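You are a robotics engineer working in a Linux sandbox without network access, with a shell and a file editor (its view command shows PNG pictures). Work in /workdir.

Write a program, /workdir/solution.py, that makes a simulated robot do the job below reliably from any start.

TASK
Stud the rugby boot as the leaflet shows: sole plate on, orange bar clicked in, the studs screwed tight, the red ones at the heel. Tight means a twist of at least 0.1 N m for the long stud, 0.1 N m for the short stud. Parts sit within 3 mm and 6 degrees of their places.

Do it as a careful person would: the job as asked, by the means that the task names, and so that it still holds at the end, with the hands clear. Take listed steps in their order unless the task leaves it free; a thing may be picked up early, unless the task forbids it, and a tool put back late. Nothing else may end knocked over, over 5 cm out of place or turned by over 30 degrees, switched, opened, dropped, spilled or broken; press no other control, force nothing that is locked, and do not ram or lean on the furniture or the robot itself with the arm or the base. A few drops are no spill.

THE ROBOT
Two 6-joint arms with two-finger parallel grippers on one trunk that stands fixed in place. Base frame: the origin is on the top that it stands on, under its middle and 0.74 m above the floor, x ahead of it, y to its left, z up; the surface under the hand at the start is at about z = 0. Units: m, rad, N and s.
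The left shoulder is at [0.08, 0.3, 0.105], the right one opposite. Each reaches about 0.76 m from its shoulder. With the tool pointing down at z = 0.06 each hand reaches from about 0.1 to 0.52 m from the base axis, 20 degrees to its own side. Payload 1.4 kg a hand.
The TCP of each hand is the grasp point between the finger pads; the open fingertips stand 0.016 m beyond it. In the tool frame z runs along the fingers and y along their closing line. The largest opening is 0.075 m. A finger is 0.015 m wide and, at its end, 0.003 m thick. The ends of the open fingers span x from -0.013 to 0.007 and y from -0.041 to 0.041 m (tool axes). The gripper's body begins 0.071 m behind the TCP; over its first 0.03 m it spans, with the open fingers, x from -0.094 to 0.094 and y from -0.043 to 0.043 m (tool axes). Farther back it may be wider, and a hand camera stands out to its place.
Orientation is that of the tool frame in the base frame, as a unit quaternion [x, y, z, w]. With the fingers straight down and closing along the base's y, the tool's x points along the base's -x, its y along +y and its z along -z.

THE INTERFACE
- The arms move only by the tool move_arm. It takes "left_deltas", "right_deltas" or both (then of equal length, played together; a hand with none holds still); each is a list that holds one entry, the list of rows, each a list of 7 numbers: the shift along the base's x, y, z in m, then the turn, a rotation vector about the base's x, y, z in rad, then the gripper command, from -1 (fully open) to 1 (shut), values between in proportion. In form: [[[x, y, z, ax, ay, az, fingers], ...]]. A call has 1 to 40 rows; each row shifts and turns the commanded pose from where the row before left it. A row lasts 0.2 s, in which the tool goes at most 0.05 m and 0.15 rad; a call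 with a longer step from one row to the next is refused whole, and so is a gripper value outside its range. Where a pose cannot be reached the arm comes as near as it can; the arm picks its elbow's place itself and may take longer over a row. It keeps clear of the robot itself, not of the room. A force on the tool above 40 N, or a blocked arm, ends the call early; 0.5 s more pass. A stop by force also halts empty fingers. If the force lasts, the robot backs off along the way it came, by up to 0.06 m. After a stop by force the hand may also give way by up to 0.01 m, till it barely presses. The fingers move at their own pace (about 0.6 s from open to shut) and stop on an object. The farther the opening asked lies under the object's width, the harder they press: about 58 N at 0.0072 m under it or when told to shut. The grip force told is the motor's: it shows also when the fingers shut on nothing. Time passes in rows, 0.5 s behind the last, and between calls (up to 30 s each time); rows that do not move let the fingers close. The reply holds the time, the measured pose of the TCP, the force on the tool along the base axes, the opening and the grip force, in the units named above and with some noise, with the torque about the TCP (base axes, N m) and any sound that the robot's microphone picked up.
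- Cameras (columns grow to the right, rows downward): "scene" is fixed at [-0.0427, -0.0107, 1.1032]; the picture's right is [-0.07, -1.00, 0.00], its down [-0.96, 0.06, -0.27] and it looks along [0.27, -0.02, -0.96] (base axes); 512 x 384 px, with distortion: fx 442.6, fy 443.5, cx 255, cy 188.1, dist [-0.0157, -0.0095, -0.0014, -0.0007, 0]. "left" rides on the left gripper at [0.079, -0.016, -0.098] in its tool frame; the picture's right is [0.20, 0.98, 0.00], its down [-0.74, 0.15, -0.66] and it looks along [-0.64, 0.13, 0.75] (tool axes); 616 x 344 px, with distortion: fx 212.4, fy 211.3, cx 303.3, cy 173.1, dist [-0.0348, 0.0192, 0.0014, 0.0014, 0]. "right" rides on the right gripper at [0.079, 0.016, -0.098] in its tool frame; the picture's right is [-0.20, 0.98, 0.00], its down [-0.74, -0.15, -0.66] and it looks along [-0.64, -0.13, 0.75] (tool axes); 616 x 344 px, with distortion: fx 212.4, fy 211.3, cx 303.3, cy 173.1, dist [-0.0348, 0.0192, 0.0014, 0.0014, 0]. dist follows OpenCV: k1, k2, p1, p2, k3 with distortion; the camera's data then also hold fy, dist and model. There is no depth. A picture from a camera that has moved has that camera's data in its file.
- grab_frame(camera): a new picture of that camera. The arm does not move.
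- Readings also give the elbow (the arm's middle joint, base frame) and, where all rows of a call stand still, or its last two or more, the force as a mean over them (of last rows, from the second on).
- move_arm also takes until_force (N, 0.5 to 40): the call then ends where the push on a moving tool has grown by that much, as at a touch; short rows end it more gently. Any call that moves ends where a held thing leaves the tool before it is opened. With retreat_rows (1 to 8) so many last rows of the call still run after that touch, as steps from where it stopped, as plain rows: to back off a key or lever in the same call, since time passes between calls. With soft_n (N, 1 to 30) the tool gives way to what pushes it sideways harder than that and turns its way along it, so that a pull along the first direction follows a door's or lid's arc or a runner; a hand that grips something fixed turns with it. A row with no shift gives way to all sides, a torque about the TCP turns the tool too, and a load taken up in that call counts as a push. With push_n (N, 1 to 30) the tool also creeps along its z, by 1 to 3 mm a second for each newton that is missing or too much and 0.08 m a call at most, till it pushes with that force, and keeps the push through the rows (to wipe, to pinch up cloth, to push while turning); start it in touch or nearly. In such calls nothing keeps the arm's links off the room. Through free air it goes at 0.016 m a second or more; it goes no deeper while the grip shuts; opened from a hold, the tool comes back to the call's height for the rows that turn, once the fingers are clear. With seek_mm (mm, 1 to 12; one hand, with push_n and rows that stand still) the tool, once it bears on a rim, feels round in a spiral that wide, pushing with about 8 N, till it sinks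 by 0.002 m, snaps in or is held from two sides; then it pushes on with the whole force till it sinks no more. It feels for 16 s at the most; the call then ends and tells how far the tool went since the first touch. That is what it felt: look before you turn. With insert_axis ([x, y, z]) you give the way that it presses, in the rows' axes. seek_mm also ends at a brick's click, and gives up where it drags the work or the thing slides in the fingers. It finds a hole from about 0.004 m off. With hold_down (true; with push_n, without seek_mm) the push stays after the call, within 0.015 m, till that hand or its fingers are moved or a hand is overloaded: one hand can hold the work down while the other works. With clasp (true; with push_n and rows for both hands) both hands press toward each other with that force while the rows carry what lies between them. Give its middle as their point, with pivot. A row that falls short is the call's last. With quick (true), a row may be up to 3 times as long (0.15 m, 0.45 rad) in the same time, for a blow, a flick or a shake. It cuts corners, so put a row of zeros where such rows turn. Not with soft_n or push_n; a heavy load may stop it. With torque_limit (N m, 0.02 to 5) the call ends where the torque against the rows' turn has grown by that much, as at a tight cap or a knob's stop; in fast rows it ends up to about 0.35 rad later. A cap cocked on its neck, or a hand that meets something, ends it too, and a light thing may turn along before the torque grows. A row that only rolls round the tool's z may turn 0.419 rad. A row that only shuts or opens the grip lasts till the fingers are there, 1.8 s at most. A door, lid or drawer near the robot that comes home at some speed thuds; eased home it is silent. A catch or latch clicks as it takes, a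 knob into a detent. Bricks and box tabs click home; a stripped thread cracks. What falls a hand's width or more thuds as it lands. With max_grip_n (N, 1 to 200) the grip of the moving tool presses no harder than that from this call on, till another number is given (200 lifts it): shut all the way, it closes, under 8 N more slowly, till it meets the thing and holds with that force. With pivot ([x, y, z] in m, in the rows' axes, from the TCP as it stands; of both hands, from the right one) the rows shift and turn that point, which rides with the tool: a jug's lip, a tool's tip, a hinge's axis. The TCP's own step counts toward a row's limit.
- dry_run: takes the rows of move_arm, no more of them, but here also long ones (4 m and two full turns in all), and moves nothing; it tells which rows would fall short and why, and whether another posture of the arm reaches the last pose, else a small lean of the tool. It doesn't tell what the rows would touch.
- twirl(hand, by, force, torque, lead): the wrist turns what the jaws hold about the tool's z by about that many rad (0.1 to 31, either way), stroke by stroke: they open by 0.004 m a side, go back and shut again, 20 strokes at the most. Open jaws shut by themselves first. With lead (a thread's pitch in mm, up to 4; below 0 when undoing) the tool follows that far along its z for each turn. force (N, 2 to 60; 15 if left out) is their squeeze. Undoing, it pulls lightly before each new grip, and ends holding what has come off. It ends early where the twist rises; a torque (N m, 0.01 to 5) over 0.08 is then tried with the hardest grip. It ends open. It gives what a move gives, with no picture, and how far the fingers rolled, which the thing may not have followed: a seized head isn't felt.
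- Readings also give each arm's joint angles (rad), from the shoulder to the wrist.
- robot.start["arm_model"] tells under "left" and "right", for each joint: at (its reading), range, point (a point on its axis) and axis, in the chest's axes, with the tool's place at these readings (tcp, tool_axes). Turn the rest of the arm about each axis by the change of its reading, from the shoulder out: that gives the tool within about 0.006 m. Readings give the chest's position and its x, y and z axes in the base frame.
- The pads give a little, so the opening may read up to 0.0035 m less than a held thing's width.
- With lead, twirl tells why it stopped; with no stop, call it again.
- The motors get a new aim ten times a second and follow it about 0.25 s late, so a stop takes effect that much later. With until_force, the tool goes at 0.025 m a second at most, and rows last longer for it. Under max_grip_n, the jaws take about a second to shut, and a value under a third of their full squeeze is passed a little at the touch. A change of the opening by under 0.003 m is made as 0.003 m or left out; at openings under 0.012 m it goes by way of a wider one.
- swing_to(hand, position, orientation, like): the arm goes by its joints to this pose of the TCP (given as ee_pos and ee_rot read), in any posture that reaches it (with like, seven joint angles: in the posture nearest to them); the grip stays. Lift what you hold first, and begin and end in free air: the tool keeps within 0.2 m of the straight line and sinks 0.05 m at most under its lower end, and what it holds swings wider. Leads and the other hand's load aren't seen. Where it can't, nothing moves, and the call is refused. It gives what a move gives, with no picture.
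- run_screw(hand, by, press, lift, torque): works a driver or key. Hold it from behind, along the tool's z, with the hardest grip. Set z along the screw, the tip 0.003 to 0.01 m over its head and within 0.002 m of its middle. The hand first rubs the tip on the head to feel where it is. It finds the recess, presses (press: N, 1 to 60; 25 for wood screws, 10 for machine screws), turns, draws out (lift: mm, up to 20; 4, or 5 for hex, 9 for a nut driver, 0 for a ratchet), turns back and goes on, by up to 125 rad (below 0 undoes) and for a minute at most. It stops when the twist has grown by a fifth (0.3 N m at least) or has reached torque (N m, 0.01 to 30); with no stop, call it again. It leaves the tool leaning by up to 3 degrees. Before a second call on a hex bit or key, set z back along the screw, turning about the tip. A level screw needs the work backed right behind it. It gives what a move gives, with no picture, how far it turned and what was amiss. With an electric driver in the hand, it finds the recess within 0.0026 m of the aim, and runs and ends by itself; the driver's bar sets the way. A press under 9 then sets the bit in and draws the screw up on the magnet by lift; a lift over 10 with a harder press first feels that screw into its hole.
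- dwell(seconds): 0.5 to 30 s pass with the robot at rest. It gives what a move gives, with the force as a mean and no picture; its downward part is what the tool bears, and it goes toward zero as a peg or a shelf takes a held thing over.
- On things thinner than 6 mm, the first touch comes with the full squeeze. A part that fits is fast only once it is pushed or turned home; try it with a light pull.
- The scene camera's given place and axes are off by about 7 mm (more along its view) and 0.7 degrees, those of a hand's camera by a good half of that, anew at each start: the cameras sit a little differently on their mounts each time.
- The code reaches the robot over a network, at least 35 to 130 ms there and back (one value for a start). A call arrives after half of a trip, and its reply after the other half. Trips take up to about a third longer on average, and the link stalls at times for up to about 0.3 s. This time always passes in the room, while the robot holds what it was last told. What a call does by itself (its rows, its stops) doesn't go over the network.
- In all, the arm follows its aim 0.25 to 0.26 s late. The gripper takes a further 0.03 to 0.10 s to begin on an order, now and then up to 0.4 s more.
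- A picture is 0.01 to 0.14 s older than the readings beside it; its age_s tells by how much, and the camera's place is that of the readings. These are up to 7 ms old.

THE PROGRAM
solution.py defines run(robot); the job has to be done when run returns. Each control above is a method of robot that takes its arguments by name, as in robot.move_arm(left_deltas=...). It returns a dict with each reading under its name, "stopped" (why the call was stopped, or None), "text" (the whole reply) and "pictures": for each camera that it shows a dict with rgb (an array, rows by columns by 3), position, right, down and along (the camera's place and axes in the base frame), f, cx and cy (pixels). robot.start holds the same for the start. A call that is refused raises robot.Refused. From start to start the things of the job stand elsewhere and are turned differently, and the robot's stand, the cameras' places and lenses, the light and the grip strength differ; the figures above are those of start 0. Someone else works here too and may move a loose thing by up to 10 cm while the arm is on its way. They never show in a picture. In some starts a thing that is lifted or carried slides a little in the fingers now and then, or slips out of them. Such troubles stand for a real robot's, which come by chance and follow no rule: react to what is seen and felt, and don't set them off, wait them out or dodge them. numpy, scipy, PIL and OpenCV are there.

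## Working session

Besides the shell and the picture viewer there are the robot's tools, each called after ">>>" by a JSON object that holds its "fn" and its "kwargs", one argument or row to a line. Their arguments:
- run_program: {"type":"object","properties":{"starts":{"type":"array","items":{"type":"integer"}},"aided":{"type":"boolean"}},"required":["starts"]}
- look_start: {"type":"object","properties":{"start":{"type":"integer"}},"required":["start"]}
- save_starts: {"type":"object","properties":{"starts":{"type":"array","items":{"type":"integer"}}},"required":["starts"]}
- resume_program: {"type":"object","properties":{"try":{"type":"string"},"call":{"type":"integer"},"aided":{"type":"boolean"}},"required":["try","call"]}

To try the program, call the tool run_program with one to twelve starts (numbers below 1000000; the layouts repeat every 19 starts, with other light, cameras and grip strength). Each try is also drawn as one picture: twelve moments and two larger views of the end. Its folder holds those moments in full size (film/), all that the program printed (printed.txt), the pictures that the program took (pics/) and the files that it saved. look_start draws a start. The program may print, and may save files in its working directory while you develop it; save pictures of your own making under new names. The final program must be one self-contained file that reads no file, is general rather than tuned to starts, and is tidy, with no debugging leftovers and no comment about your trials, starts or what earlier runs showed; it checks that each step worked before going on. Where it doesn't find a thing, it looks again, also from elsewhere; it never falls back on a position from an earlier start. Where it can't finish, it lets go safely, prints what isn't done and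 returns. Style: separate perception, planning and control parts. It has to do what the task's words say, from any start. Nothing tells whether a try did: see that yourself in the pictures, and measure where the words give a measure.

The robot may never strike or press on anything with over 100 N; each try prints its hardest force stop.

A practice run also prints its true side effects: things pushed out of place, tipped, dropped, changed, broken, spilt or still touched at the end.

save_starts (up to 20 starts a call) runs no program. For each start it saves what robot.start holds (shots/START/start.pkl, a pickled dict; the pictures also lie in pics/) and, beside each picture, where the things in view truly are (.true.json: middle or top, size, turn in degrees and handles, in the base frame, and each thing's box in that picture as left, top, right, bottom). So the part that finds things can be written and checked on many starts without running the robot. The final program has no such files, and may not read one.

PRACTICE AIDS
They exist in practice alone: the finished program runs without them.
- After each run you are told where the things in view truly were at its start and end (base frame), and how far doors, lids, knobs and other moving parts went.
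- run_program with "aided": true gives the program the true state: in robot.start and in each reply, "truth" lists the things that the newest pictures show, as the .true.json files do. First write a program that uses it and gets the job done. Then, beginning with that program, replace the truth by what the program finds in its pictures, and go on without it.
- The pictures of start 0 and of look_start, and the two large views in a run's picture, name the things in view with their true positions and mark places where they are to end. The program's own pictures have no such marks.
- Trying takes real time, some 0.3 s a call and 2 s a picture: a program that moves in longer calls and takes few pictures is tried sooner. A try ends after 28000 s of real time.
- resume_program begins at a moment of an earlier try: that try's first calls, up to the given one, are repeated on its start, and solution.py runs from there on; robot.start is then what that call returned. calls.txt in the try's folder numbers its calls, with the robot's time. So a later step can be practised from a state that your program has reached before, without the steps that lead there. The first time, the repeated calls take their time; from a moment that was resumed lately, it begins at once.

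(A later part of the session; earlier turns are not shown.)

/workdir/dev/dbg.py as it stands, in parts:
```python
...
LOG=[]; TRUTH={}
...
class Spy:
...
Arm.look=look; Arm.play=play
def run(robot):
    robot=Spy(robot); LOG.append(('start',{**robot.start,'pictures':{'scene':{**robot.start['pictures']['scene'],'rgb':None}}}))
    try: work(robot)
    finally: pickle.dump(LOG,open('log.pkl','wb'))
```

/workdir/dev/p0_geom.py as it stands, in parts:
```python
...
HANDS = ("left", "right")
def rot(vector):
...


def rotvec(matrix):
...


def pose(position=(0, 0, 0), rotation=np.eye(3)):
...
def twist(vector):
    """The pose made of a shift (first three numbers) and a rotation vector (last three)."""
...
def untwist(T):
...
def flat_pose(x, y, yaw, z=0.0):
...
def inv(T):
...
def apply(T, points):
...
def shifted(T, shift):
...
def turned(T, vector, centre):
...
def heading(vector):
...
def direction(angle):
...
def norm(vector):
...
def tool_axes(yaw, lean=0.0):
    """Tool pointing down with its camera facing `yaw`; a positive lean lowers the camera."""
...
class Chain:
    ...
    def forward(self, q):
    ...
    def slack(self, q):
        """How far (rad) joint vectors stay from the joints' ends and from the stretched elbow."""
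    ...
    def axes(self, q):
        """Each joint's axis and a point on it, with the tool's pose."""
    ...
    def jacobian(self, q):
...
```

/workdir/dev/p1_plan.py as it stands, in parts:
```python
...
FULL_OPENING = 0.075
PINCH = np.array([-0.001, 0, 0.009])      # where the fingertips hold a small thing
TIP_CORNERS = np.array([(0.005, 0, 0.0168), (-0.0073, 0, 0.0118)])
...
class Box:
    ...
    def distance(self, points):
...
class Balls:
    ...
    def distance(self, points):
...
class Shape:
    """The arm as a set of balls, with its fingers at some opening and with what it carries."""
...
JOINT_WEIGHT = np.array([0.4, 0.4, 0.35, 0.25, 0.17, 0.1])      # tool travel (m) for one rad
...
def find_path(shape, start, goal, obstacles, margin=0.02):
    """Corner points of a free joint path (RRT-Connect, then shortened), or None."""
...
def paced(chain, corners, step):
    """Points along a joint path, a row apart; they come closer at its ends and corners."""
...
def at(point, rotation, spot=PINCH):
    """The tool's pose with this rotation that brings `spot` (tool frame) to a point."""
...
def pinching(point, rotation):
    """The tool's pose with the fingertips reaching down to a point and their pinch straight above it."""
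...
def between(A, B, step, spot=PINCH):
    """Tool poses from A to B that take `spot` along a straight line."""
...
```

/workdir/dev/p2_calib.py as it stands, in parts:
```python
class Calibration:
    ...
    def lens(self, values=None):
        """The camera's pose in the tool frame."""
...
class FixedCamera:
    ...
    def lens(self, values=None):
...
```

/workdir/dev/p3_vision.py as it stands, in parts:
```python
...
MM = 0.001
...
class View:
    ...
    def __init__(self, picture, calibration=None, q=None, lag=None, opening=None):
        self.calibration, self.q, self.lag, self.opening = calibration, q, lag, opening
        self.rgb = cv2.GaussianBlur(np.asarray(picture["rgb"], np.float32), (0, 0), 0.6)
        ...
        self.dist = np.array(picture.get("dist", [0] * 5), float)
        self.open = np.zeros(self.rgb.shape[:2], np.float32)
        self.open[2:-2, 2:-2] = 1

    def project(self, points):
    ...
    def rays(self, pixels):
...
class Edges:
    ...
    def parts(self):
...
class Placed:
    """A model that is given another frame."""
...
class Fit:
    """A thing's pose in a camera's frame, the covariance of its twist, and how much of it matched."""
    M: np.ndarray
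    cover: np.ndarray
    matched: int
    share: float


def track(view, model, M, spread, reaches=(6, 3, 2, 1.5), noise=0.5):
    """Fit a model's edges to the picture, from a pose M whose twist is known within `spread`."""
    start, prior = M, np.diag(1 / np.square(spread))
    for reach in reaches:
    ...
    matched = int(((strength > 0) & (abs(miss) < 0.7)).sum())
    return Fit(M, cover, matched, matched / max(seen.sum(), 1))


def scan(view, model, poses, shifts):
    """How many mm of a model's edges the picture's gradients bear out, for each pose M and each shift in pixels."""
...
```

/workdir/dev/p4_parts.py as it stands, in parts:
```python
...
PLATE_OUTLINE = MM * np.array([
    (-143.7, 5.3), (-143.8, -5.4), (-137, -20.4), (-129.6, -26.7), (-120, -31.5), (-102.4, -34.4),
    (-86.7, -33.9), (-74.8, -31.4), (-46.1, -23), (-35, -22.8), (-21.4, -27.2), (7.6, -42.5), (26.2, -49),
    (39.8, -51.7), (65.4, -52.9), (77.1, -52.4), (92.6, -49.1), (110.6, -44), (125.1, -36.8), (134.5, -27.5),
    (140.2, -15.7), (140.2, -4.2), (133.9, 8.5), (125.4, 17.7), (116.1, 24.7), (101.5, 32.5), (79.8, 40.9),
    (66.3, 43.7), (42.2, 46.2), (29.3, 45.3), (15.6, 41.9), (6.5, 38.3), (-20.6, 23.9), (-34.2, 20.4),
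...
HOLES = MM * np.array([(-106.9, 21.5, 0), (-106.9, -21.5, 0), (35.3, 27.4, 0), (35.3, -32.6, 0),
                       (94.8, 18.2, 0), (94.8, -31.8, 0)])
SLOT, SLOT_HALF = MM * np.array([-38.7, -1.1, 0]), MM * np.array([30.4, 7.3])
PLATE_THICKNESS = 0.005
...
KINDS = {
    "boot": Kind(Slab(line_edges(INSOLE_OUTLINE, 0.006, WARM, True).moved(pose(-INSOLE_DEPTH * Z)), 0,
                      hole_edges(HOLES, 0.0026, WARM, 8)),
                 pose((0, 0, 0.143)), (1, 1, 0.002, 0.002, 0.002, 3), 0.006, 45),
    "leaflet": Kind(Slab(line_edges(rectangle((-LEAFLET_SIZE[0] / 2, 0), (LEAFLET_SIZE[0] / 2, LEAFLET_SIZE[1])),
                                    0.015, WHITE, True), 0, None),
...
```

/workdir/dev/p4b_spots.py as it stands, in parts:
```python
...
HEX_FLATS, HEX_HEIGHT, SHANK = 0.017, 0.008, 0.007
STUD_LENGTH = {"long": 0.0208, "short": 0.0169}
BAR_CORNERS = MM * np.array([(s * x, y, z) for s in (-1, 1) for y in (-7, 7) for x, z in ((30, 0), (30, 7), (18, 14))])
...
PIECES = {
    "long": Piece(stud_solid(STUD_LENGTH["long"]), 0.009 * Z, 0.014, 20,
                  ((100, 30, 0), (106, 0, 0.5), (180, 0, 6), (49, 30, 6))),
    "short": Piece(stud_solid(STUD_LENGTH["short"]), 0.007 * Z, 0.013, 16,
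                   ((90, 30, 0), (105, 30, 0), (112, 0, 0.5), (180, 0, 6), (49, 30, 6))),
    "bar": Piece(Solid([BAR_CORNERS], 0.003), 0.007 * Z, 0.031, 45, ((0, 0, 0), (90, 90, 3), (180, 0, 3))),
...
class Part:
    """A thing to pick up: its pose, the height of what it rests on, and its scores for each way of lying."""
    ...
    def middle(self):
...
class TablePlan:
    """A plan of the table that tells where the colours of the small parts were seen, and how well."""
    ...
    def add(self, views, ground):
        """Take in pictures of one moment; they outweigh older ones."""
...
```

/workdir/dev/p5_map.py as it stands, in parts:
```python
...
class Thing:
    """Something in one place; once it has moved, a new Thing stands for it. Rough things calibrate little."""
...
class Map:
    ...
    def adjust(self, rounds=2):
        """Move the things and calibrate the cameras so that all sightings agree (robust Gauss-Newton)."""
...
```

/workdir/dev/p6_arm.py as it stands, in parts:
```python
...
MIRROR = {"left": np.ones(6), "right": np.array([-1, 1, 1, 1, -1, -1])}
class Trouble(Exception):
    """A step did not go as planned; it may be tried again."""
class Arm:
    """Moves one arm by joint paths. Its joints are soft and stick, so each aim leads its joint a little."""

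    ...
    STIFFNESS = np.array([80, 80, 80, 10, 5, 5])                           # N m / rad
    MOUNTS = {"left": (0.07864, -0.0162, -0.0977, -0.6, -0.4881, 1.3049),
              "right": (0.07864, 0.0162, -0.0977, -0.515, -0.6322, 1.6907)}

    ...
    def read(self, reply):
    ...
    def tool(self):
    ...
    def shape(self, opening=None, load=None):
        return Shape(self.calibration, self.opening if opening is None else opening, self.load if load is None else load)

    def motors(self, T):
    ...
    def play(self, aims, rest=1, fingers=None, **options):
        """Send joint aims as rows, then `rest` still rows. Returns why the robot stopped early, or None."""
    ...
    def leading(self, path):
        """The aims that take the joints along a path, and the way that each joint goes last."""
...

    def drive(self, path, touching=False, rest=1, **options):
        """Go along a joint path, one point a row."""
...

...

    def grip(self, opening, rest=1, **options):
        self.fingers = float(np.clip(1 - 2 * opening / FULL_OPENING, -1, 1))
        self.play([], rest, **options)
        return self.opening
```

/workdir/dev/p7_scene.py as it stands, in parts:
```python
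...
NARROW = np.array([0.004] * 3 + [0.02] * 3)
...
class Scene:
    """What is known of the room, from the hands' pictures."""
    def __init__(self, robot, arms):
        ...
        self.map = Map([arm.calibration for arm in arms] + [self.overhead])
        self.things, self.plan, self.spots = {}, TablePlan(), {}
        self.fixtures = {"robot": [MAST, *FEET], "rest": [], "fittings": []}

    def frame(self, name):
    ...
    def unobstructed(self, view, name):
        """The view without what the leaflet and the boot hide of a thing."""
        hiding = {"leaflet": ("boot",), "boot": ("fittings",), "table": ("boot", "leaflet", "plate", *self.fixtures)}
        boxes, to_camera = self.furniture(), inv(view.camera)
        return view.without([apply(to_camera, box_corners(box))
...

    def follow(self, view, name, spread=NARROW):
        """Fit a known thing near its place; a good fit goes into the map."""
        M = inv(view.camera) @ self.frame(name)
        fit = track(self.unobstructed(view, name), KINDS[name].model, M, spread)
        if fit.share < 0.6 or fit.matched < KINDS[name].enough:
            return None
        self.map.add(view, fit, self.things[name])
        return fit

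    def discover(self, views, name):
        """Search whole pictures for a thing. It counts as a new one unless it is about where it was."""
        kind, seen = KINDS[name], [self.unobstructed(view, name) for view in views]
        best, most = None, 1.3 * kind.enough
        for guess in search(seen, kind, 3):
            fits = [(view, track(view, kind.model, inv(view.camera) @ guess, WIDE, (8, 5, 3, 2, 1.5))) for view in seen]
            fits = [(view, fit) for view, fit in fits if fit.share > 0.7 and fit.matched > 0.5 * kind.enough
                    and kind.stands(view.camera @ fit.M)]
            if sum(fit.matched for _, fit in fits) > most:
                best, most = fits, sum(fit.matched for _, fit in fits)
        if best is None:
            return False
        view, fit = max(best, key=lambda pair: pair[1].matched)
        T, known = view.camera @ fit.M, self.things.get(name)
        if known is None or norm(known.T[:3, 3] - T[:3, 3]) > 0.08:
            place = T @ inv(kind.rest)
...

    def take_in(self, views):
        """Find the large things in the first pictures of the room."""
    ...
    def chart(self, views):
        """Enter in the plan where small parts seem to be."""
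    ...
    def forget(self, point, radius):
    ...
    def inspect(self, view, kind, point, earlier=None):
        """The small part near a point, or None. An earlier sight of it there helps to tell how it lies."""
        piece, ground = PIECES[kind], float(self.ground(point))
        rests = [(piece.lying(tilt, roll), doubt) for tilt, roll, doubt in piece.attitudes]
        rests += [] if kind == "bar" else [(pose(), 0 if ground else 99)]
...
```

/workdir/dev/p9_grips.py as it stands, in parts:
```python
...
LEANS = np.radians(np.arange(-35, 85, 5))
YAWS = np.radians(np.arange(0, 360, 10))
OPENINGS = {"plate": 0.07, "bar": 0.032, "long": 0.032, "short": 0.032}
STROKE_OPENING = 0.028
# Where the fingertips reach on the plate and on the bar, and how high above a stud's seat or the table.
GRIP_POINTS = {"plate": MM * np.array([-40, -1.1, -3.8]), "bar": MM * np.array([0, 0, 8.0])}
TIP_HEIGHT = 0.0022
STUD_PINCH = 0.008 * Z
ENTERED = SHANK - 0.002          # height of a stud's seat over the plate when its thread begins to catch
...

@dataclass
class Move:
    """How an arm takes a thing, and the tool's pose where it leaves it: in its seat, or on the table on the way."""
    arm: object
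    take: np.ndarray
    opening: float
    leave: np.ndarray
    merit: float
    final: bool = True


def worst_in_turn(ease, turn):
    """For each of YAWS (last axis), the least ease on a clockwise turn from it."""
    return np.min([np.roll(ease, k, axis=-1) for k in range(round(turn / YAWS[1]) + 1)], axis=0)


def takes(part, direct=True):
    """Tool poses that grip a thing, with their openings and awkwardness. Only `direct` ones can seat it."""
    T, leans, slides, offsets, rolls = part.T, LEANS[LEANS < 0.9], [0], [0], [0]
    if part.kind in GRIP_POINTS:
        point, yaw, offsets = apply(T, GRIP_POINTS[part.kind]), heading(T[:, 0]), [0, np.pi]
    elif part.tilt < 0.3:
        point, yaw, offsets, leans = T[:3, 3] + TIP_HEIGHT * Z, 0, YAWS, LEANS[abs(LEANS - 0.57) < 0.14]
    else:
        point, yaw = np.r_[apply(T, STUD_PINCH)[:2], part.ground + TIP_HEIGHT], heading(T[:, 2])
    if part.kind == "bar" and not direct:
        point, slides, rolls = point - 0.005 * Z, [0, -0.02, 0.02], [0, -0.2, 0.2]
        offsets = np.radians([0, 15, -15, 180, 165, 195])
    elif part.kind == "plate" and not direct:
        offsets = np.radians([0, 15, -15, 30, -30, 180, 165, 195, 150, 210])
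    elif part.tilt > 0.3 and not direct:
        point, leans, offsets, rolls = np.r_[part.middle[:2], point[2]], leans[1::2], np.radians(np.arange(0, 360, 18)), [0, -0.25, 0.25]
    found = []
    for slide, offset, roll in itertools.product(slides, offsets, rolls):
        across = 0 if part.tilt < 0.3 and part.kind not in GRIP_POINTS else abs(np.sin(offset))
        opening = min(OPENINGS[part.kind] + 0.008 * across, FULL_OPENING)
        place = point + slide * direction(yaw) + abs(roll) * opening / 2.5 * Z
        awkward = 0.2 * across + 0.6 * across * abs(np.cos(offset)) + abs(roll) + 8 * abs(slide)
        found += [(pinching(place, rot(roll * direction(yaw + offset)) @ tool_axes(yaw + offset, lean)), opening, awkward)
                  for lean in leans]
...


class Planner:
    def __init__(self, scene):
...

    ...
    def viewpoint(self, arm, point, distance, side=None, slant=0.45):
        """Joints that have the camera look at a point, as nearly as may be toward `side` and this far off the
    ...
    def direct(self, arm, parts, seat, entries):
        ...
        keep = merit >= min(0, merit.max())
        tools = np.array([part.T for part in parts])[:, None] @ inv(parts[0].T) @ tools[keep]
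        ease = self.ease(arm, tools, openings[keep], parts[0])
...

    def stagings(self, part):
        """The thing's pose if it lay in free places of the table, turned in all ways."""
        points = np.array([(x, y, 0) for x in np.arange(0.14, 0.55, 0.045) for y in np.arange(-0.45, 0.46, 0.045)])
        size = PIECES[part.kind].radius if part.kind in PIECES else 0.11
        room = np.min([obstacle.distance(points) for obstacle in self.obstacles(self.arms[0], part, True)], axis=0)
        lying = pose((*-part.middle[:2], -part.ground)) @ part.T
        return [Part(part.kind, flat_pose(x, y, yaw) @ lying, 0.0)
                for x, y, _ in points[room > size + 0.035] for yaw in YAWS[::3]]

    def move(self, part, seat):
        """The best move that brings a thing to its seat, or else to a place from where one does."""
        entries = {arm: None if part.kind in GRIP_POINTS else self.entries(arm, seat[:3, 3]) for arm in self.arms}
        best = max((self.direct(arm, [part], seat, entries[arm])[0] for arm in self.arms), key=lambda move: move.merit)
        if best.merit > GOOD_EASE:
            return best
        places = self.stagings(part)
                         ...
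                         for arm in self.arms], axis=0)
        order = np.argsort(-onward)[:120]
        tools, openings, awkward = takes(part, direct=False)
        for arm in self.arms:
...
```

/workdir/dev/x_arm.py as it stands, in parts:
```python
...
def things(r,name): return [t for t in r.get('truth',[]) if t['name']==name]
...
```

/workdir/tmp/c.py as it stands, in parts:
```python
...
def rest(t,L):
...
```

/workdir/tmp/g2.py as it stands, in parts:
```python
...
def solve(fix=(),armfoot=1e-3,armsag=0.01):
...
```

```bash
cd /workdir && python - <<'E'
p='dev/p9_grips.py'; s=open(p).read()
a=s.index('OPENINGS = {'); b=s.index('STUD_PINCH =')
s=s[:a]+'''OPENINGS = {"plate": 0.07, "bar": 0.032, "long": 0.032, "short": 0.032}
STROKE_OPENING = 0.028
# Where the fingertips reach on the plate and on the bar, and how high above a stud's seat or the table.
GRIP_POINTS = {"plate": MM * np.array([-40, -1.1, -3.8]), "bar": MM * np.array([0, 0, 7.5])}
TIP_HEIGHT = 0.0022
'''+s[b:]
a=s.index('@dataclass\nclass Move'); b=s.index('def worst_in_turn')
s=s[:a]+'''@dataclass
class Move:
    """How an arm takes a thing, and the tool's pose where it leaves it: in its seat, or on the table on the way."""
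    arm: object
    take: np.ndarray
    opening: float
    leave: np.ndarray
    merit: float
    final: bool = True


def yaw_of(tool):
    return heading(np.cross(tool[:3, 1], Z))


def footing(part):
    """A level frame on the ground under a thing's grip, with x along the thing."""
    if part.kind in GRIP_POINTS:
        point = apply(part.T, GRIP_POINTS[part.kind])
        return flat_pose(*point[:2], heading(part.T[:, 0]), point[2])
    if part.tilt < 0.3:
        return pose(part.T[:3, 3] + TIP_HEIGHT * Z)
    return flat_pose(*apply(part.T, STUD_PINCH)[:2], heading(part.T[:, 2]), part.ground + TIP_HEIGHT)


'''+s[b:]
a=s.index('def takes('); b=s.index('class Planner')
s=s[:a]+'''def takes(part, direct=True):
    """Tool poses that grip a thing, with their openings and awkwardness. Only `direct` ones can seat it."""
    leans, usual = LEANS[LEANS < 0.9], OPENINGS[part.kind]
    ways = [(0 * Z, yaw, 0, usual, 0) for yaw in ((0, np.pi) if part.kind in GRIP_POINTS else (0,))]
    if part.kind == "plate" and not direct:
        ways += [((a + b) / 2 - GRIP_POINTS["plate"] * (1, 1, 0), heading(a - b) + side, 0, norm(a - b) - 0.003, 0.6)
                 for a, b in (HOLES[[2, 4]], HOLES[[3, 5]]) for side in (-np.pi / 2, np.pi / 2)]
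    elif part.kind == "bar" and not direct:
        ways = [(slide * X + (0.013 * abs(roll) - 0.005) * Z, yaw + skew, roll, usual, 8 * abs(slide) + abs(roll) + abs(skew))
                for slide in (0, -0.02, 0.02) for yaw in (0, np.pi) for skew in (0, -0.25, 0.25) for roll in (0, -0.2, 0.2)]
    elif part.kind in STUD_LENGTH and part.tilt < 0.3:
        ways, leans = [(0 * Z, yaw, 0, usual, 0) for yaw in YAWS], LEANS[abs(LEANS - 0.57) < 0.14]
    elif not direct:
        leans = leans[1::2]
        ways = [(0.015 * abs(roll) * Z - 0.002 * X, yaw, roll, usual + 0.008 * abs(np.sin(yaw)),
                 0.2 * abs(np.sin(yaw)) + 0.3 * abs(np.sin(2 * yaw)) + abs(roll))
                for yaw in np.radians(np.arange(0, 360, 18)) for roll in (0, -0.25, 0.25)]
    found = [(footing(part) @ pinching(point, rot(roll * direction(yaw)) @ tool_axes(yaw, lean)), opening, awkward)
             for point, yaw, roll, opening, awkward in ways for lean in leans]
    return [np.array(column) for column in zip(*found)]


'''+s[b:]
a=s.index('    def stagings('); b=s.index('    def move(')
s=s[:a]+'''    def stagings(self, part):
        """The thing as it would lie in free places of the table, or a plate on its rest, turned in all ways."""
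        lying, obstacles = pose((*-part.middle[:2], -part.ground)) @ part.T, self.obstacles(self.arms[0], part, True)
        points = [(x, y, 0) for x in np.arange(0.14, 0.65, 0.045) for y in np.arange(-0.45, 0.46, 0.045)]
        outline, room = np.zeros((1, 3)), PIECES[part.kind].radius + 0.035 if part.kind in PIECES else 0.02
        if part.kind == "plate":
            points += [apply(rest.T, (x, 0, rest.half[2] + 0.002)) for rest in self.scene.fixtures["rest"] for x in (-0.055, 0, 0.055)]
            outline = np.c_[PLATE_OUTLINE, np.zeros(len(PLATE_OUTLINE))][::2]
        places = [Part(part.kind, flat_pose(x, y, yaw, z) @ lying, z) for x, y, z in points for yaw in YAWS[::3]]
        rims = np.array([apply(place.T, outline) for place in places])
        gaps = [obstacle.distance(rims).min(1) + [1.0 * (place.ground > 0 and obstacle in self.scene.fixtures["rest"])
                                                  for place in places] for obstacle in obstacles]
        return [place for place, gap in zip(places, np.min(gaps, axis=0)) if gap > room]

'''+s[b:]
s=s.replace("for part in parts])[:, None] @ inv(parts[0].T) @ tools[keep]","for part in parts])[:, None] @ inv(parts[0].T) @ tools[keep]")
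s=s.replace("        order = np.argsort(-onward)[:120]\n","        order = np.argsort(-onward)[:150]\n")
open(p,'w').write(s)
E
timeout 570 python -u tmp/u1.py 1 2 7 12 | cut -c1-250
```

```text
 1 |p0 L0.6 10>ST|b0 L0.6 30>30|l0 R1.3 40>40|l100 R0.8 -30>70|s90 R1.0 -30>60|s90 R0.9 -25>65|s0 R1.5 30>30|s90 R0.7 -10>80 2s
 2 |p0 R0.0 50>ST|b0 L0.3 -0>ST|l100 R0.3 10>ST|l100 L0.7 -20>80|s106 L0.7 -30>75|s0 L1.5 30>30|s90 R0.5 -10>ST|s90 R0.3 -0>ST 7s 
      plate yawoff 91 roll 0.00 | slack 0.57 gap 11.2 ball 28[ 0.087  0.018 -0.11 ] obs 9/16 | slack 0.00 gap 2.0 ball 28[ 0.087  0.018 -0.11 ] self/table
 7 |p0 L0.4 5>ST|b0 L0.5 35>35|l100 L0.4 20>ST|l0 L1.4 30>30|s90 L0.9 -30>60|s90 L0.4 20>ST|s90 L0.8 -20>70|s90 R1.0 -30>60 4s
12 |p0 L0.6 5>ST|b0 R0.3 45>ST|l100 R0.3 30>ST|l100 R0.7 -25>75|s0 R1.4 30>30|s90 R0.5 20>ST|s90 R0.5 20>ST|s90 R0.5 20>ST 9s
```

```bash
cd /workdir && python - <<'E'
p='dev/p6_arm.py'; s=open(p).read()
a=s.index('    def drive(')
s=s[:a]+'''    def strain(self, q, force, spot=PINCH, torque=0 * Z):
        """How far beyond q the aims must lie for a spot of the tool to push with this force and torque."""
        lever = self.chain.forward(q)[:3, :3] @ spot
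        return self.chain.jacobian(q).T @ np.r_[force, torque + np.cross(lever, force)] / self.STIFFNESS

    def drive(self, path, touching=False, rest=1, push=None, **options):
        """Go along a joint path, one point a row, perhaps pushing with the fingertips all the way."""
        if not (self.chain.slack(path) > -0.002).all() and self.chain.slack(path).min() < self.chain.slack(self.q):
            raise Trouble("the arm does not reach there")
        before = self.q
        aims, way = self.leading(path)
        if push is not None:
            aims += [self.strain(q, push) for q in path]
        stopped = self.play(aims, rest, **options)
        if stopped and not options:
            raise Trouble(stopped)
        if not touching and not stopped and push is None:
            short = np.clip(path[-1] - self.q, -0.015, 0.015) * abs(way)
            short = np.where(abs(self.q - before) < 0.001, way * np.maximum(abs(short), 0.006), short)
            self.offset += 0.35 * short
            self.friction = np.clip(self.friction + 0.25 * short * way, 0.4 * self.FRICTION, 2.5 * self.FRICTION)
        return stopped

    def joints(self, poses):
        """The joint path that takes the tool through these true poses, backlash and all."""
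        path, lag, last = [], self.lag, self.motors(self.tool)
        for q in self.motors(poses):
            lag, last = np.clip(lag + (q - last) / 0.003, -1, 1), q
            path.append(q - self.calibration.values[2] * lag)
        return np.array(path)

    def follow(self, poses, **options):
        return self.drive(self.joints(poses), **options)

    def line(self, T, step=0.012, spot=PINCH, **options):
        return self.follow(between(self.tool, T, step, spot), **options)

    def rise(self, height, step=0.012, **options):
        return self.line(shifted(self.tool, height * Z), step, **options)

    def travel(self, goal, obstacles, step=0.035):
        """Go to a joint vector by a free path."""
        corners = find_path(self.shape(), self.q, goal, obstacles)
        if corners is None:
            raise Trouble("no free path")
        self.drive(paced(self.chain, [self.q, *corners], step), rest=2)

    def grip(self, opening, rest=1, **options):
        self.fingers = float(np.clip(1 - 2 * opening / FULL_OPENING, -1, 1))
        self.play([], rest, **options)
        return self.opening

    def slopes(self, spots):
        """How spots of the tool shift with each joint."""
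        axis, point, T = self.chain.axes(self.q)
        return np.cross(axis, apply(T, spots)[:, None] - point).transpose(0, 2, 1)

    def landing(self, T, spots):
        """What spots of the tool will miss their places in pose T by, once the shoulder has lowered them to that
        height; and the shoulder's turn for it."""
        miss, slope = apply(self.tool, spots) - apply(T, spots), self.slopes(spots)[..., 1]
        turn = -miss[:, 2].mean() / slope[:, 2].mean()
        return miss + turn * slope, turn

    def correct(self, T, spots, gap):
        """Make ready to land in pose T from `gap` above it. A joint cannot be set finely, so few joints move."""
        miss, turn = self.landing(T, spots)
        weights, slopes = np.array([1, 1, 0.4]) / np.sqrt(len(spots)), self.slopes(spots)
        J = np.vstack([(slopes * weights[:, None]).reshape(-1, 6), 0.02 * self.chain.jacobian(self.q)[3:]])
        wanted = np.r_[-(miss * weights).ravel(), 0.02 * rotvec(T[:3, :3] @ self.tool[:3, :3].T)]
        best, least = np.zeros(6), np.inf
        for moved in itertools.product((0, 1), (1,), (0, 1), (0, 1), (0, 1), (0, 1)):
            step = np.linalg.solve((J * moved).T @ (J * moved) + 1e-4 * np.eye(6), (J * moved).T @ wanted)
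            scatter = self.SCATTER * moved * (1 + (step * self.lag < 0) * [1, 0, 0.3, 0.3, 0.3, 0.3] + (abs(step) < 0.003))
            cost = norm(J @ step - wanted) ** 2 + ((J * scatter) ** 2).sum()
            if cost < least:
                best, least = step, cost
        best[1] += turn + gap / slopes[:, 2, 1].mean()
        best[1] *= abs(best[1]) > 0.003
        best -= self.calibration.values[2] * (np.sign(best) - self.lag) * (abs(best) > 0.001)
        self.drive((self.q + best)[None])

    def settle(self, T, spots, gap, tolerance, tries=5):
        """Hover so that the tool will land in pose T within a tolerance; returns the miss."""
        for k in range(tries + 1):
            miss = norm(self.landing(T, spots)[0] * (1, 1, 0.4)).max()
            height = (apply(self.tool, spots) - apply(T, spots))[:, 2].mean()
            if k == tries or (miss < tolerance and abs(height - gap) < 0.003):
                return miss
            self.correct(T, spots, gap)

    def lower(self, depth, spot=PINCH, step=0.003, **options):
        """Lower a spot of the tool, or raise it, with the shoulder alone."""
        turn = -depth / self.slopes([spot])[0, 2, 1]
        count = int(np.ceil(abs(depth) / step))
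        self.drive(self.q + np.outer(np.arange(1, count + 1) / count, turn * np.eye(6)[1]), touching=True, **options)
'''
s=s.replace('''    MOUNTS =''','''    SCATTER = np.array([0.002, 0, 0.002, 0.002, 0.002, 0.002])             # rad, of where a joint comes to rest
    MOUNTS =''')
open(p,'w').write(s)

p='dev/p7_scene.py'; s=open(p).read()
s=s.replace('''    def follow(self, view, name, spread=NARROW):
        """Fit a known thing near its place; a good fit goes into the map."""
        M = inv(view.camera) @ self.frame(name)
        fit = track(self.unobstructed(view, name), KINDS[name].model, M, spread)
        if fit.share < 0.6 or fit.matched < KINDS[name].enough:
            return None
        self.map.add(view, fit, self.things[name])
        return fit
''','''    def follow(self, view, name, spread=NARROW):
        """Fit a known thing near its place; a good fit goes into the map. None if too little of it is in sight."""
        M, enough = inv(view.camera) @ self.frame(name), KINDS[name].enough
        fit = track(self.unobstructed(view, name), self.models[name], M, spread)
        if fit.share < 0.6 or fit.matched < enough:
            return False if fit.share < 0.45 and fit.seen > enough else None
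        self.map.add(view, fit, self.things[name])
        return True

    def refresh(self, view, empty=True):
        """Take in a picture. It calibrates the arm, and shows where loose things are now."""
        for name in ("boot", "plate", "holder"):
            if name in self.things and self.follow(view, name) is False and empty and name != "boot":
                self.discover([view], name, moved=True)
        self.map.adjust()
        if empty:
            self.chart([view])

    def loosen(self, name):
        """From now on a thing that may have been touched counts as a new one."""
        if name in self.things:
            old = self.things[name]
            self.things[name] = Thing(name, old.T, KINDS[name].spread, old.rough)
''')
s=s.replace("def discover(self, views, name):","def discover(self, views, name, moved=False):")
s=s.replace("> 0.08:\n            place","> (0.004 if moved else 0.08):\n            place")
s=s.replace("self.things, self.plan, self.spots = {}, TablePlan(), {}","self.things, self.plan, self.spots = {}, TablePlan(), {}\n        self.models = {name: kind.model for name, kind in KINDS.items()}")
s=s.replace('''("boot", "leaflet", "plate", *self.fixtures)}''','''("boot", "leaflet", "plate", *self.fixtures)}
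        hiding["holder"] = ("boot", "leaflet", "fittings")''')
s+='''
    def in_hand(self, view, kind, held):
        """A thing's pose in the tool frame, from a guess whose y is the fingers' closing line; None if it isn't seen."""
        to_lens = inv(view.calibration.lens())
        if kind == "plate":
            fits = [track(view, KINDS[kind].model, to_lens @ held @ twist((x, 0, 0, 0, pitch, 0)),
                          (0.004, 0.002, 0.002, 0.03, 0.06, 0.05), (8, 5, 3, 2, 1.5))
                    for x in (-0.008, 0, 0.008) for pitch in (-0.1, 0, 0.1)]
            fit = max(fits, key=lambda fit: fit.matched)
            return inv(to_lens) @ fit.M if fit.share > 0.6 else None
        piece, view = PIECES[kind], view.bare()
        model = Placed(piece.model, flat_pose(0, 0, np.pi / 6 * (kind != "bar" and view.opening > ON_CORNERS)))
        middle = apply(held, piece.middle)
        poses = [to_lens @ turned(held, pitch * Y, middle) for pitch in np.arange(-0.5, 0.51, 0.05)]
        shifts = np.array([(0.2 * k * np.sign(to_lens[0, 0]), -k) for k in np.arange(-14, 14.1, 0.7)])
        shifts = (shifts[:, None] + [(-1, 0), (0, 0), (1, 0)]).reshape(-1, 2)
        scores = scan(view, model, poses, shifts) - 8 * abs(np.arange(-0.5, 0.51, 0.05))[:, None]
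        k, j = np.unravel_index(scores.argmax(), scores.shape)
        centre = apply(to_lens, middle)
        ray = view.rays(view.project(centre) + shifts[j])[0]
        guess = shifted(poses[k], ray * norm(centre) / norm(ray) - centre)
        fit = track(view, model, guess, (0.0006, 0.0006, 0.0006, 0.02, 0.06, 0.04), (2, 1.5, 1.5))
        self.score = scores[k, j]
        return inv(to_lens) @ fit.M if scores[k, j] > 0.7 * piece.enough else None
'''
open(p,'w').write(s)

p='dev/p3_vision.py'; s=open(p).read()
s=s.replace('''    matched: int
    share: float
''','''    matched: int
    seen: int

    @property
    def share(self):
        return self.matched / max(self.seen, 1)
''').replace("return Fit(M, cover, matched, matched / max(seen.sum(), 1))","return Fit(M, cover, matched, int(seen.sum()))")
s=s.replace('''        self.open = np.zeros(self.rgb.shape[:2], np.float32)
        self.open[2:-2, 2:-2] = 1
''','''        self.open = self.bare().open

    def bare(self):
        """The same view with nothing marked as unseen."""
        view = copy.copy(self)
        view.open = np.pad(np.ones_like(self.rgb[2:-2, 2:-2, 0]), 2)
        return view
''')
open(p,'w').write(s)
p='dev/p4b_spots.py'; s=open(p).read()
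s=s.replace('STUD_LENGTH = {','ON_CORNERS = 0.0172          # the fingers\' opening reads more than this on a stud\'s corners, less on its flats\nSTUD_LENGTH = {',1)
open(p,'w').write(s)
E
cat > dev/p8_job.py <<'E'

# ======================================================================================
# Control: the job
# ======================================================================================

# Joint vectors of the left arm with the hand above everything and its camera on the table.
OVERVIEWS = np.array([(-0.5, -0.4, 1.33, 1.5, 0, 0), (-0.35, 0, 1.15, 1.5, -0.7, 1.9),
                      (0.35, -0.2, 1.3, 1.5, -0.5, 1.8), (-0.7, -0.2, 1.2, 1.5, 0.6, -1.8)])
HOVER = 0.04
WIDTHS = {"plate": (0.038, 0.052), "bar": (0.011, 0.018), "long": (0.013, 0.031), "short": (0.013, 0.027)}
BAR_SEAT = pose(SLOT - PLATE_THICKNESS * Z)


def note(*a):
    pass


class Job:
    def __init__(self, robot):
        self.arms = [Arm(robot, hand) for hand in HANDS]
        self.scene = Scene(robot, self.arms)
        self.planner = Planner(self.scene)

    # ---- getting about and looking

    def go(self, arm, goal, part=None):
        """Take an arm to a joint vector, with the other arm out of its way."""
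        for other in self.arms:
            if other is not arm and norm((other.q - other.rest) * JOINT_WEIGHT) > 0.03:
                other.travel(other.rest, self.planner.obstacles(other))
        arm.travel(goal, self.planner.obstacles(arm, part))

    def look(self, arm):
        view = self.scene.look(arm)
        self.scene.refresh(view, empty=not len(arm.load))
        return view

    def go_look(self, point, distance, arms=None, **how):
        options = [(arm, *self.planner.viewpoint(arm, point, distance, **how)) for arm in arms or self.arms]
        arm, goal, cost = min(options, key=lambda option: option[2])
        if not np.isfinite(cost):
            raise Trouble("no place to look from")
        arm.open(FULL_OPENING)
        self.go(arm, goal)
        return self.look(arm)

    def survey(self):
        views = []
        for arm in self.arms:
            arm.open(FULL_OPENING)
            arm.drive(paced(arm.chain, [arm.q, arm.q - (0, 0.7, 0, 0, 0, 0), arm.rest], 0.035))
        views.append(self.scene.look())
        for arm in self.arms:
            for q in OVERVIEWS:
                arm.drive(paced(arm.chain, [arm.q, q * MIRROR[arm.hand]], 0.04), rest=2)
                views.append(self.scene.look(arm))
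            arm.drive(paced(arm.chain, [arm.q, arm.rest], 0.04))
        self.scene.take_in(views)

    def study_boot(self):
        for arm in self.arms[::-1]:
            for side in (-1.2, 0.8):
                self.go_look(self.scene.frame("boot")[:3, 3], 0.24, [arm], side=side * MIRROR[arm.hand][0], slant=0.8)

    def find(self, kind, near=None):
        """Look closely at the likeliest places of a thing till it is seen."""
        if kind == "plate":
            self.go_look(self.scene.frame(kind)[:3, 3], 0.26)
            return self.scene.plate()
        for _ in range(6):
            spots = [point for point, _ in self.scene.spots[kind]]
            if near is None and not spots:
                break
            point, near = spots[0] if near is None else near, None
            view = self.go_look(point, 0.17)
            part = self.scene.inspect(view, kind, point)
            if part:
                return part
            self.scene.forget(point, 0.012)
        raise Trouble(f"no {kind} part is in sight")

    # ---- picking up and putting down

    def approach(self, part, move):
        """Hover over a thing and look again. Returns it as it is now, and whether the move still suits it."""
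        arm = move.arm
        arm.open(move.opening)
        self.go(arm, arm.motors(shifted(move.take, HOVER * Z)), part)
        view = self.look(arm)
        seen = self.scene.plate() if part.kind == "plate" else self.scene.inspect(view, part.kind, part.middle, part)
        if seen is None:
            raise Trouble(f"the {part.kind} part is gone")
        seen = facing_like(seen, part)
        change = untwist(inv(footing(part)) @ footing(seen))
        move.take = footing(seen) @ inv(footing(part)) @ move.take
        return seen, norm(change[:3]) < 0.008 and norm(change[3:]) < 0.2 and abs(seen.tilt - part.tilt) < 0.3

    def pick(self, part, move):
        """Grip a thing and lift it. Returns its pose in the tool frame."""
        arm, lying = move.arm, part.kind in STUD_LENGTH and part.tilt > 0.3
        arm.line(shifted(move.take, 0.008 * Z))
        miss = arm.settle(move.take, [PINCH], 0.008, 0.0012, 3)
        T = part.T
        if lying and move.final:
            arm.line(shifted(move.take, -0.005 * Z), 0.004, touching=True)
            floor = apply(arm.tool, TIP_CORNERS)[:, 2].min() - part.ground
            T = shifted(T, max(floor, -0.002) * Z)
            note("floor", floor)
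        else:
            arm.line(move.take, 0.004)
            arm.settle(move.take, [PINCH], 0, 0.002, 2)
        note("at part", part, miss, apply(arm.tool, PINCH) - apply(move.take, PINCH))
        arm.grip(0)
        held = centred(inv(arm.tool) @ T, part.kind)
        self.scene.taken(part)
        note("gripped", part, arm.opening)
        if not WIDTHS[part.kind][0] < arm.opening < WIDTHS[part.kind][1]:
            arm.grip(move.opening)
            arm.rise(HOVER)
            raise Trouble(f"the fingers missed the {part.kind} part")
        arm.load = load_balls(part.kind, held)
        arm.rise(HOVER, 0.008)
        return held

    def let_go(self, arm, opening):
        arm.grip(opening)
        arm.load = ()
        arm.rise(HOVER, 0.01)

    def put_down(self, part, move, held):
        """Lay a thing on the table. Returns where its middle is."""
        arm = move.arm
        self.go(arm, arm.motors(shifted(move.leave, HOVER * Z)))
        arm.line(shifted(move.leave, 0.006 * Z))
        arm.line(shifted(move.leave, -0.002 * Z), 0.003, touching=True)
        part = Part(part.kind, arm.tool @ held, 0.0)
        self.let_go(arm, move.opening)
        if part.kind == "plate":
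            self.scene.place_plate(part.T)
        self.look(arm)
        return part.middle

    def bring(self, kind, seat):
        """Get a thing in hand with a grip that can seat it, and hold it over its seat."""
        part = self.find(kind)
        for _ in range(6):
            move = self.planner.move(part, seat())
            note("plan", part, move)
            if move.merit < 0:
                raise Trouble(f"no way to grip the {kind} part")
            if kind == "plate" and move.final:
                self.go(move.arm, move.arm.motors(shifted(move.leave, HOVER * Z)))
                self.look(move.arm)
            part, suits = self.approach(part, move)
            if not suits:
                continue
            held = self.pick(part, move)
            if not move.final:
                part = self.find(kind, self.put_down(part, move, held))
                continue
            self.go(move.arm, move.arm.motors(shifted(move.leave, (HOVER + 0.01) * Z)))
            view = self.scene.look(move.arm)
            if kind != "plate":
                self.scene.refresh(view, empty=False)
            seen = self.scene.in_hand(view, kind, held)
            note("in hand", kind, held, seen, move.arm.tool)
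            return move, held if seen is None else seen
        raise Trouble(f"the {kind} part could not be taken")

    # ---- the plate and the bar

    def set_in(self, arm, T, spots, depth):
        """Lower a flat thing into its seat, which it has in tool pose T, from `depth` above."""
        arm.line(shifted(T, (depth + 0.004) * Z), 0.008)
        miss = arm.settle(T, spots, depth + 0.003, 0.0005, 8)
        note("hover", miss, arm.landing(T, spots)[0])
        arm.lower((apply(arm.tool, spots) - apply(T, spots))[:, 2].mean() + 0.002, step=0.002)
        note("lowered", apply(arm.tool, spots) - apply(T, spots))

    def fit_plate(self):
        move, held = self.bring("plate", lambda: self.scene.frame("boot"))
        arm, T = move.arm, self.scene.frame("boot") @ inv(held)
        spots = apply(held, HOLES[[0, 1, 4, 5]])
        self.set_in(arm, T, spots, 0.005)
        arm.grip(move.opening)
        note("released")
        self.scene.place_plate(arm.tool @ held)
        self.let_go(arm, move.opening)
        self.look(arm)
        note("plate off", untwist(inv(self.scene.frame("boot")) @ self.scene.frame("plate")))
E
cat >> dev/p9_grips.py <<'E'


def facing_like(seen, part):
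    """A bar is the same either way round; this turns it to face as it did before."""
    if seen.kind == "bar" and seen.T[:3, 0] @ part.T[:3, 0] < 0:
        seen.T = seen.T @ flat_pose(0, 0, np.pi)
    return seen


def centred(held, kind):
    """A thing's pose in the tool frame once the fingers have squared it up between them."""
    point = GRIP_POINTS.get(kind, STUD_PINCH)
    up = held[:3, 2] * (1, 0, 1)
    if norm(up) < 0.9 or (kind in GRIP_POINTS and abs(held[1, 1]) < 0.9):
        return held
    across = Y * (np.sign(held[1, 1]) if kind in GRIP_POINTS else 1)
    R = np.column_stack([np.cross(across, up / norm(up)), across, up / norm(up)])
    return at(apply(held, point) * (1, 0, 1), R, point)


def load_balls(kind, held):
    """Balls round a thing in the hand."""
    if kind == "plate":
        centres, radius = np.c_[PLATE_OUTLINE, np.full(len(PLATE_OUTLINE), -0.002)][::2], 0.006
    elif kind == "bar":
        centres, radius = np.array([(x, 0, 0.006) for x in (-0.024, -0.012, 0, 0.012, 0.024)]), 0.009
    else:
        centres, radius = np.outer([0.001, 0.012], Z), 0.01
    return np.c_[apply(held, centres), np.full(len(centres), radius)]
E
python - <<'E'
p='/workdir/dev/p7_scene.py'; s=open(p).read()
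s+='''
    def plate(self):
        T = self.frame("plate")
        return Part("plate", T, apply(T, GRIP_POINTS["plate"])[2] - 0.0012)

    def place_plate(self, T):
        self.things["plate"] = Thing("plate", T, (0.01, 0.01, 0.005, 0.05, 0.05, 0.1))

    def taken(self, part):
        """A thing has left its place."""
        if part.kind == "plate":
            del self.things["plate"]
        else:
            self.forget(part.middle, PIECES[part.kind].radius + 0.008)
            self.loosen("holder")
'''
s=s.replace('''        piece, ground = PIECES[kind], float(self.ground(point))
''','''        piece = PIECES[kind]
        near = [spot for spot, _ in self.spots[kind] if norm((spot - point)[:2]) < 0.02]
        point = min(near, key=lambda spot: norm((spot - point)[:2])) if near and earlier is None else point
        ground = float(self.ground(point))
''')
open(p,'w').write(s)
p='/workdir/dev/p6_arm.py'; s=open(p).read()
s=s.replace('''    def grip(self, opening, rest=1, **options):
        self.fingers = float(np.clip(1 - 2 * opening / FULL_OPENING, -1, 1))
        self.play([], rest, **options)
        return self.opening
''','''    def open(self, opening):
        """Have the fingers go to this opening during the next move."""
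        self.fingers = float(np.clip(1 - 2 * opening / FULL_OPENING, -1, 1))

    def grip(self, opening):
        self.open(opening)
        self.play([])
''')
s=s.replace("return Shape(self.calibration, self.opening if opening is None else opening, self.load if load is None else load)","opening = max(self.opening, FULL_OPENING * (1 - self.fingers) / 2) if opening is None else opening\n        return Shape(self.calibration, opening, self.load if load is None else load)")
open(p,'w').write(s)
p='/workdir/dev/dbg.py'; s=open(p).read()
s=s.replace("def run(robot):\n    robot=Spy(robot);","""def brief(x):
    if isinstance(x,Part): return dict(kind=x.kind,T=x.T,ground=x.ground,score=x.score,middle=x.middle)
    if isinstance(x,Move): return dict(hand=x.arm.hand,take=x.take,leave=x.leave,merit=x.merit,final=x.final,opening=x.opening)
    return x
def note(tag,*a): SPY.tag=tag; LOG.append(('note',dict(tag=tag,a=[brief(x) for x in a],clock=SPY.clock,truth=SPY.truth,tools={x.hand:x.tool for x in JOB[0].arms},things={k:t.T for k,t in JOB[0].scene.things.items()})))
JOB=[]; _init=Job.__init__
def init(s,r): _init(s,r); JOB.append(s)
Job.__init__=init
def run(robot):
    global SPY
    SPY=robot=Spy(robot);""")
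s=s.replace("    finally: pickle","    except Exception: print(traceback.format_exc()[-700:])\n    finally: pickle")
open(p,'w').write(s)
E
cat > dev/y2.py <<'E'
def work(robot):
    job=Job(robot); robot.tag='survey'; job.survey(); robot.tag='boot'; job.study_boot(); job.fit_plate()
    job.go_look(job.scene.frame('boot')[:3,3],0.24,[job.arms[0]]); note("plate off", untwist(inv(job.scene.frame("boot")) @ job.scene.frame("plate")))
E
./mk dev/y2.py
```

```text
(no output)
```

>>> {"fn": "run_program", "kwargs": {
  "starts": [0,3,10,1,7],
  "aided": true
}}

```text
start 0: the program ran to its end; ended at 123 s after 59 calls; force stops 0; side effects: none; picture: runs/028_start0/film.png
truly, at the start (base frame, m): sole plate middle [0.509, 0.336, 0.015], turned -9.0 degrees; torsion bar middle [0.256, 0.108, 0.007], turned 61.0 degrees; long stud middle [0.43, -0.173, 0.009], turned 2.0 degrees; long stud middle [0.293, -0.332, 0.022], turned -90.0 degrees; short stud middle [0.152, -0.091, 0.009], turned -133.0 degrees; short stud middle [0.154, -0.168, 0.009], turned -71.0 degrees; short stud middle [0.428, -0.287, 0.009], turned 61.0 degrees; short stud middle [0.482, -0.372, 0.009], turned -43.0 degrees; stud holder middle [0.32, -0.28, 0.008], turned -90.0 degrees; sole plate rest middle [0.51, 0.34, 0.006], turned -9.0 degrees; leaflet middle [0.616, -0.069, 0.133], turned -104.0 degrees
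truly, at the end (base frame, m): sole plate middle [0.367, 0.0, 0.14], turned -90.0 degrees; torsion bar middle [0.256, 0.108, 0.007], turned 61.0 degrees; long stud middle [0.43, -0.173, 0.009], turned 2.0 degrees; long stud middle [0.293, -0.332, 0.022], turned -90.0 degrees; short stud middle [0.152, -0.091, 0.009], turned -133.0 degrees; short stud middle [0.154, -0.168, 0.009], turned -71.0 degrees; short stud middle [0.428, -0.287, 0.009], turned 61.0 degrees; short stud middle [0.482, -0.372, 0.009], turned -43.0 degrees; leaflet middle [0.616, -0.069, 0.133], turned -104.0 degrees; stud holder middle [0.32, -0.28, 0.008], turned -90.0 degrees; sole plate rest middle [0.51, 0.34, 0.006], turned -9.0 degrees

start 3: the program ran to its end; ended at 123 s after 59 calls; force stops 0; side effects: none; picture: runs/028_start3/film.png
truly, at the start (base frame, m): sole plate middle [0.325, 0.363, 0.015], turned -4.0 degrees; torsion bar middle [0.275, 0.244, 0.007], turned 114.0 degrees; long stud middle [0.41, -0.227, 0.022], turned -98.0 degrees; long stud middle [0.223, -0.198, 0.009], turned 78.0 degrees; short stud middle [0.117, 0.033, 0.009], turned -153.0 degrees; short stud middle [0.224, -0.136, 0.009], turned -124.0 degrees; short stud middle [0.402, -0.279, 0.02], turned -98.0 degrees; short stud middle [0.394, -0.33, 0.02], turned -98.0 degrees; stud holder middle [0.375, -0.275, 0.008], turned -98.0 degrees; sole plate rest middle [0.325, 0.366, 0.006], turned -4.0 degrees; leaflet middle [0.674, 0.044, 0.133], turned -93.0 degrees
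truly, at the end (base frame, m): sole plate middle [0.366, 0.05, 0.143], turned -90.0 degrees; long stud middle [0.41, -0.227, 0.022], turned -98.0 degrees; long stud middle [0.223, -0.198, 0.009], turned 78.0 degrees; short stud middle [0.117, 0.033, 0.009], turned -153.0 degrees; short stud middle [0.224, -0.136, 0.009], turned -124.0 degrees; short stud middle [0.402, -0.279, 0.02], turned -98.0 degrees; short stud middle [0.394, -0.33, 0.02], turned -98.0 degrees; sole plate rest middle [0.325, 0.366, 0.006], turned -4.0 degrees; leaflet middle [0.674, 0.044, 0.133], turned -93.0 degrees; stud holder middle [0.375, -0.275, 0.008], turned -98.0 degrees

start 10: the program ran to its end; ended at 127 s after 59 calls; force stops 0; side effects: none; picture: runs/028_start10/film.png
truly, at the start (base frame, m): sole plate middle [0.418, 0.365, 0.015], turned 28.0 degrees; long stud middle [0.252, -0.069, 0.009], turned 122.0 degrees; long stud middle [0.415, -0.436, 0.009], turned 85.0 degrees; short stud middle [0.2, -0.111, 0.009], turned -66.0 degrees; short stud middle [0.156, -0.198, 0.009], turned -120.0 degrees; short stud middle [0.347, -0.28, 0.02], turned -90.0 degrees; short stud middle [0.494, -0.345, 0.009], turned 71.0 degrees; sole plate rest middle [0.417, 0.368, 0.006], turned 28.0 degrees; stud holder middle [0.32, -0.28, 0.008], turned -90.0 degrees; leaflet middle [0.651, -0.037, 0.133], turned -78.0 degrees
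truly, at the end (base frame, m): sole plate middle [0.367, 0.0, 0.14], turned -90.0 degrees; torsion bar middle [0.189, 0.168, 0.007], turned -121.0 degrees; long stud middle [0.252, -0.069, 0.009], turned 122.0 degrees; long stud middle [0.415, -0.436, 0.009], turned 85.0 degrees; short stud middle [0.2, -0.111, 0.009], turned -66.0 degrees; short stud middle [0.156, -0.198, 0.009], turned -120.0 degrees; short stud middle [0.347, -0.28, 0.02], turned -90.0 degrees; short stud middle [0.494, -0.345, 0.009], turned 71.0 degrees; leaflet middle [0.651, -0.037, 0.133], turned -78.0 degrees; stud holder middle [0.32, -0.28, 0.008], turned -90.0 degrees; sole plate rest middle [0.417, 0.368, 0.006], turned 28.0 degrees

start 1: the program ran to its end; ended at 151 s after 76 calls; force stops 0; side effects: none; picture: runs/028_start1/film.png
truly, at the start (base frame, m): sole plate middle [0.278, 0.266, 0.015], turned -19.0 degrees; torsion bar middle [0.206, 0.14, 0.007], turned 169.0 degrees; long stud middle [0.354, -0.204, 0.022], turned -77.0 degrees; long stud middle [0.179, -0.407, 0.009], turned -18.0 degrees; short stud middle [0.114, -0.123, 0.009], turned 41.0 degrees; short stud middle [0.199, -0.309, 0.009], turned 114.0 degrees; short stud middle [0.365, -0.255, 0.02], turned -77.0 degrees; short stud middle [0.397, -0.384, 0.009], turned -26.0 degrees; stud holder middle [0.339, -0.261, 0.008], turned -77.0 degrees; sole plate rest middle [0.279, 0.269, 0.006], turned -19.0 degrees; leaflet middle [0.631, 0.027, 0.133], turned -78.0 degrees
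truly, at the end (base frame, m): sole plate middle [0.367, 0.0, 0.14], turned -90.0 degrees; torsion bar middle [0.206, 0.14, 0.007], turned 169.0 degrees; long stud middle [0.354, -0.204, 0.022], turned -77.0 degrees; long stud middle [0.179, -0.407, 0.009], turned -18.0 degrees; short stud middle [0.114, -0.123, 0.009], turned 41.0 degrees; short stud middle [0.199, -0.309, 0.009], turned 114.0 degrees; short stud middle [0.365, -0.255, 0.02], turned -77.0 degrees; short stud middle [0.397, -0.384, 0.009], turned -26.0 degrees; sole plate rest middle [0.279, 0.269, 0.006], turned -19.0 degrees; leaflet middle [0.631, 0.027, 0.133], turned -78.0 degrees; stud holder middle [0.339, -0.261, 0.008], turned -77.0 degrees

start 7: the program ran to its end; ended at 102 s after 39 calls; force stops 0; side effects: none; picture: runs/028_start7/film.png
truly, at the start (base frame, m): sole plate middle [0.512, 0.452, 0.015], turned -15.0 degrees; torsion bar middle [0.382, 0.372, 0.007], turned 158.0 degrees; long stud middle [0.168, -0.101, 0.009], turned 126.0 degrees; short stud middle [0.221, 0.143, 0.009], turned 73.0 degrees; short stud middle [0.167, 0.106, 0.009], turned -176.0 degrees; short stud middle [0.259, -0.049, 0.009], turned -148.0 degrees; short stud middle [0.156, -0.221, 0.009], turned -43.0 degrees; sole plate rest middle [0.513, 0.456, 0.006], turned -15.0 degrees; leaflet middle [0.551, -0.039, 0.133], turned -138.0 degrees; stud holder middle [0.169, 0.0, 0.008], turned -135.0 degrees
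truly, at the end (base frame, m): sole plate middle [0.491, 0.494, 0.015], turned -19.0 degrees; torsion bar middle [0.382, 0.372, 0.007], turned 158.0 degrees; long stud middle [0.168, -0.101, 0.009], turned 126.0 degrees; short stud middle [0.221, 0.143, 0.009], turned 73.0 degrees; short stud middle [0.167, 0.106, 0.009], turned -176.0 degrees; short stud middle [0.259, -0.049, 0.009], turned -148.0 degrees; short stud middle [0.156, -0.221, 0.009], turned -43.0 degrees; sole plate rest middle [0.513, 0.456, 0.006], turned -14.0 degrees
 File "solution.py", line 1545, in rise
    return self.line(shifted(self.tool, height * Z), step, **options)
           ~~~~~~~~~^^^^^^^^^^^^^^^^^^^^^^^^^^^^^^^^^^^^^^^^^^^^^^^^^
  File "solution.py", line 1542, in line
    return self.follow(between(self.tool, T, step, spot), **options)
           ~~~~~~~~~~~^^^^^^^^^^^^^^^^^^^^^^^^^^^^^^^^^^^^^^^^^^^^^^
  File "solution.py", line 1539, in follow
    return self.drive(self.joints(poses), **options)
           ~~~~~~~~~~^^^^^^^^^^^^^^^^^^^^^^^^^^^^^^^
  File "solution.py", line 1522, in drive
    raise Trouble(stopped)
<run_path>.Trouble: stopped in row 6 (left hand): the held thing left the tool; the commanded pose is now the measured one
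```

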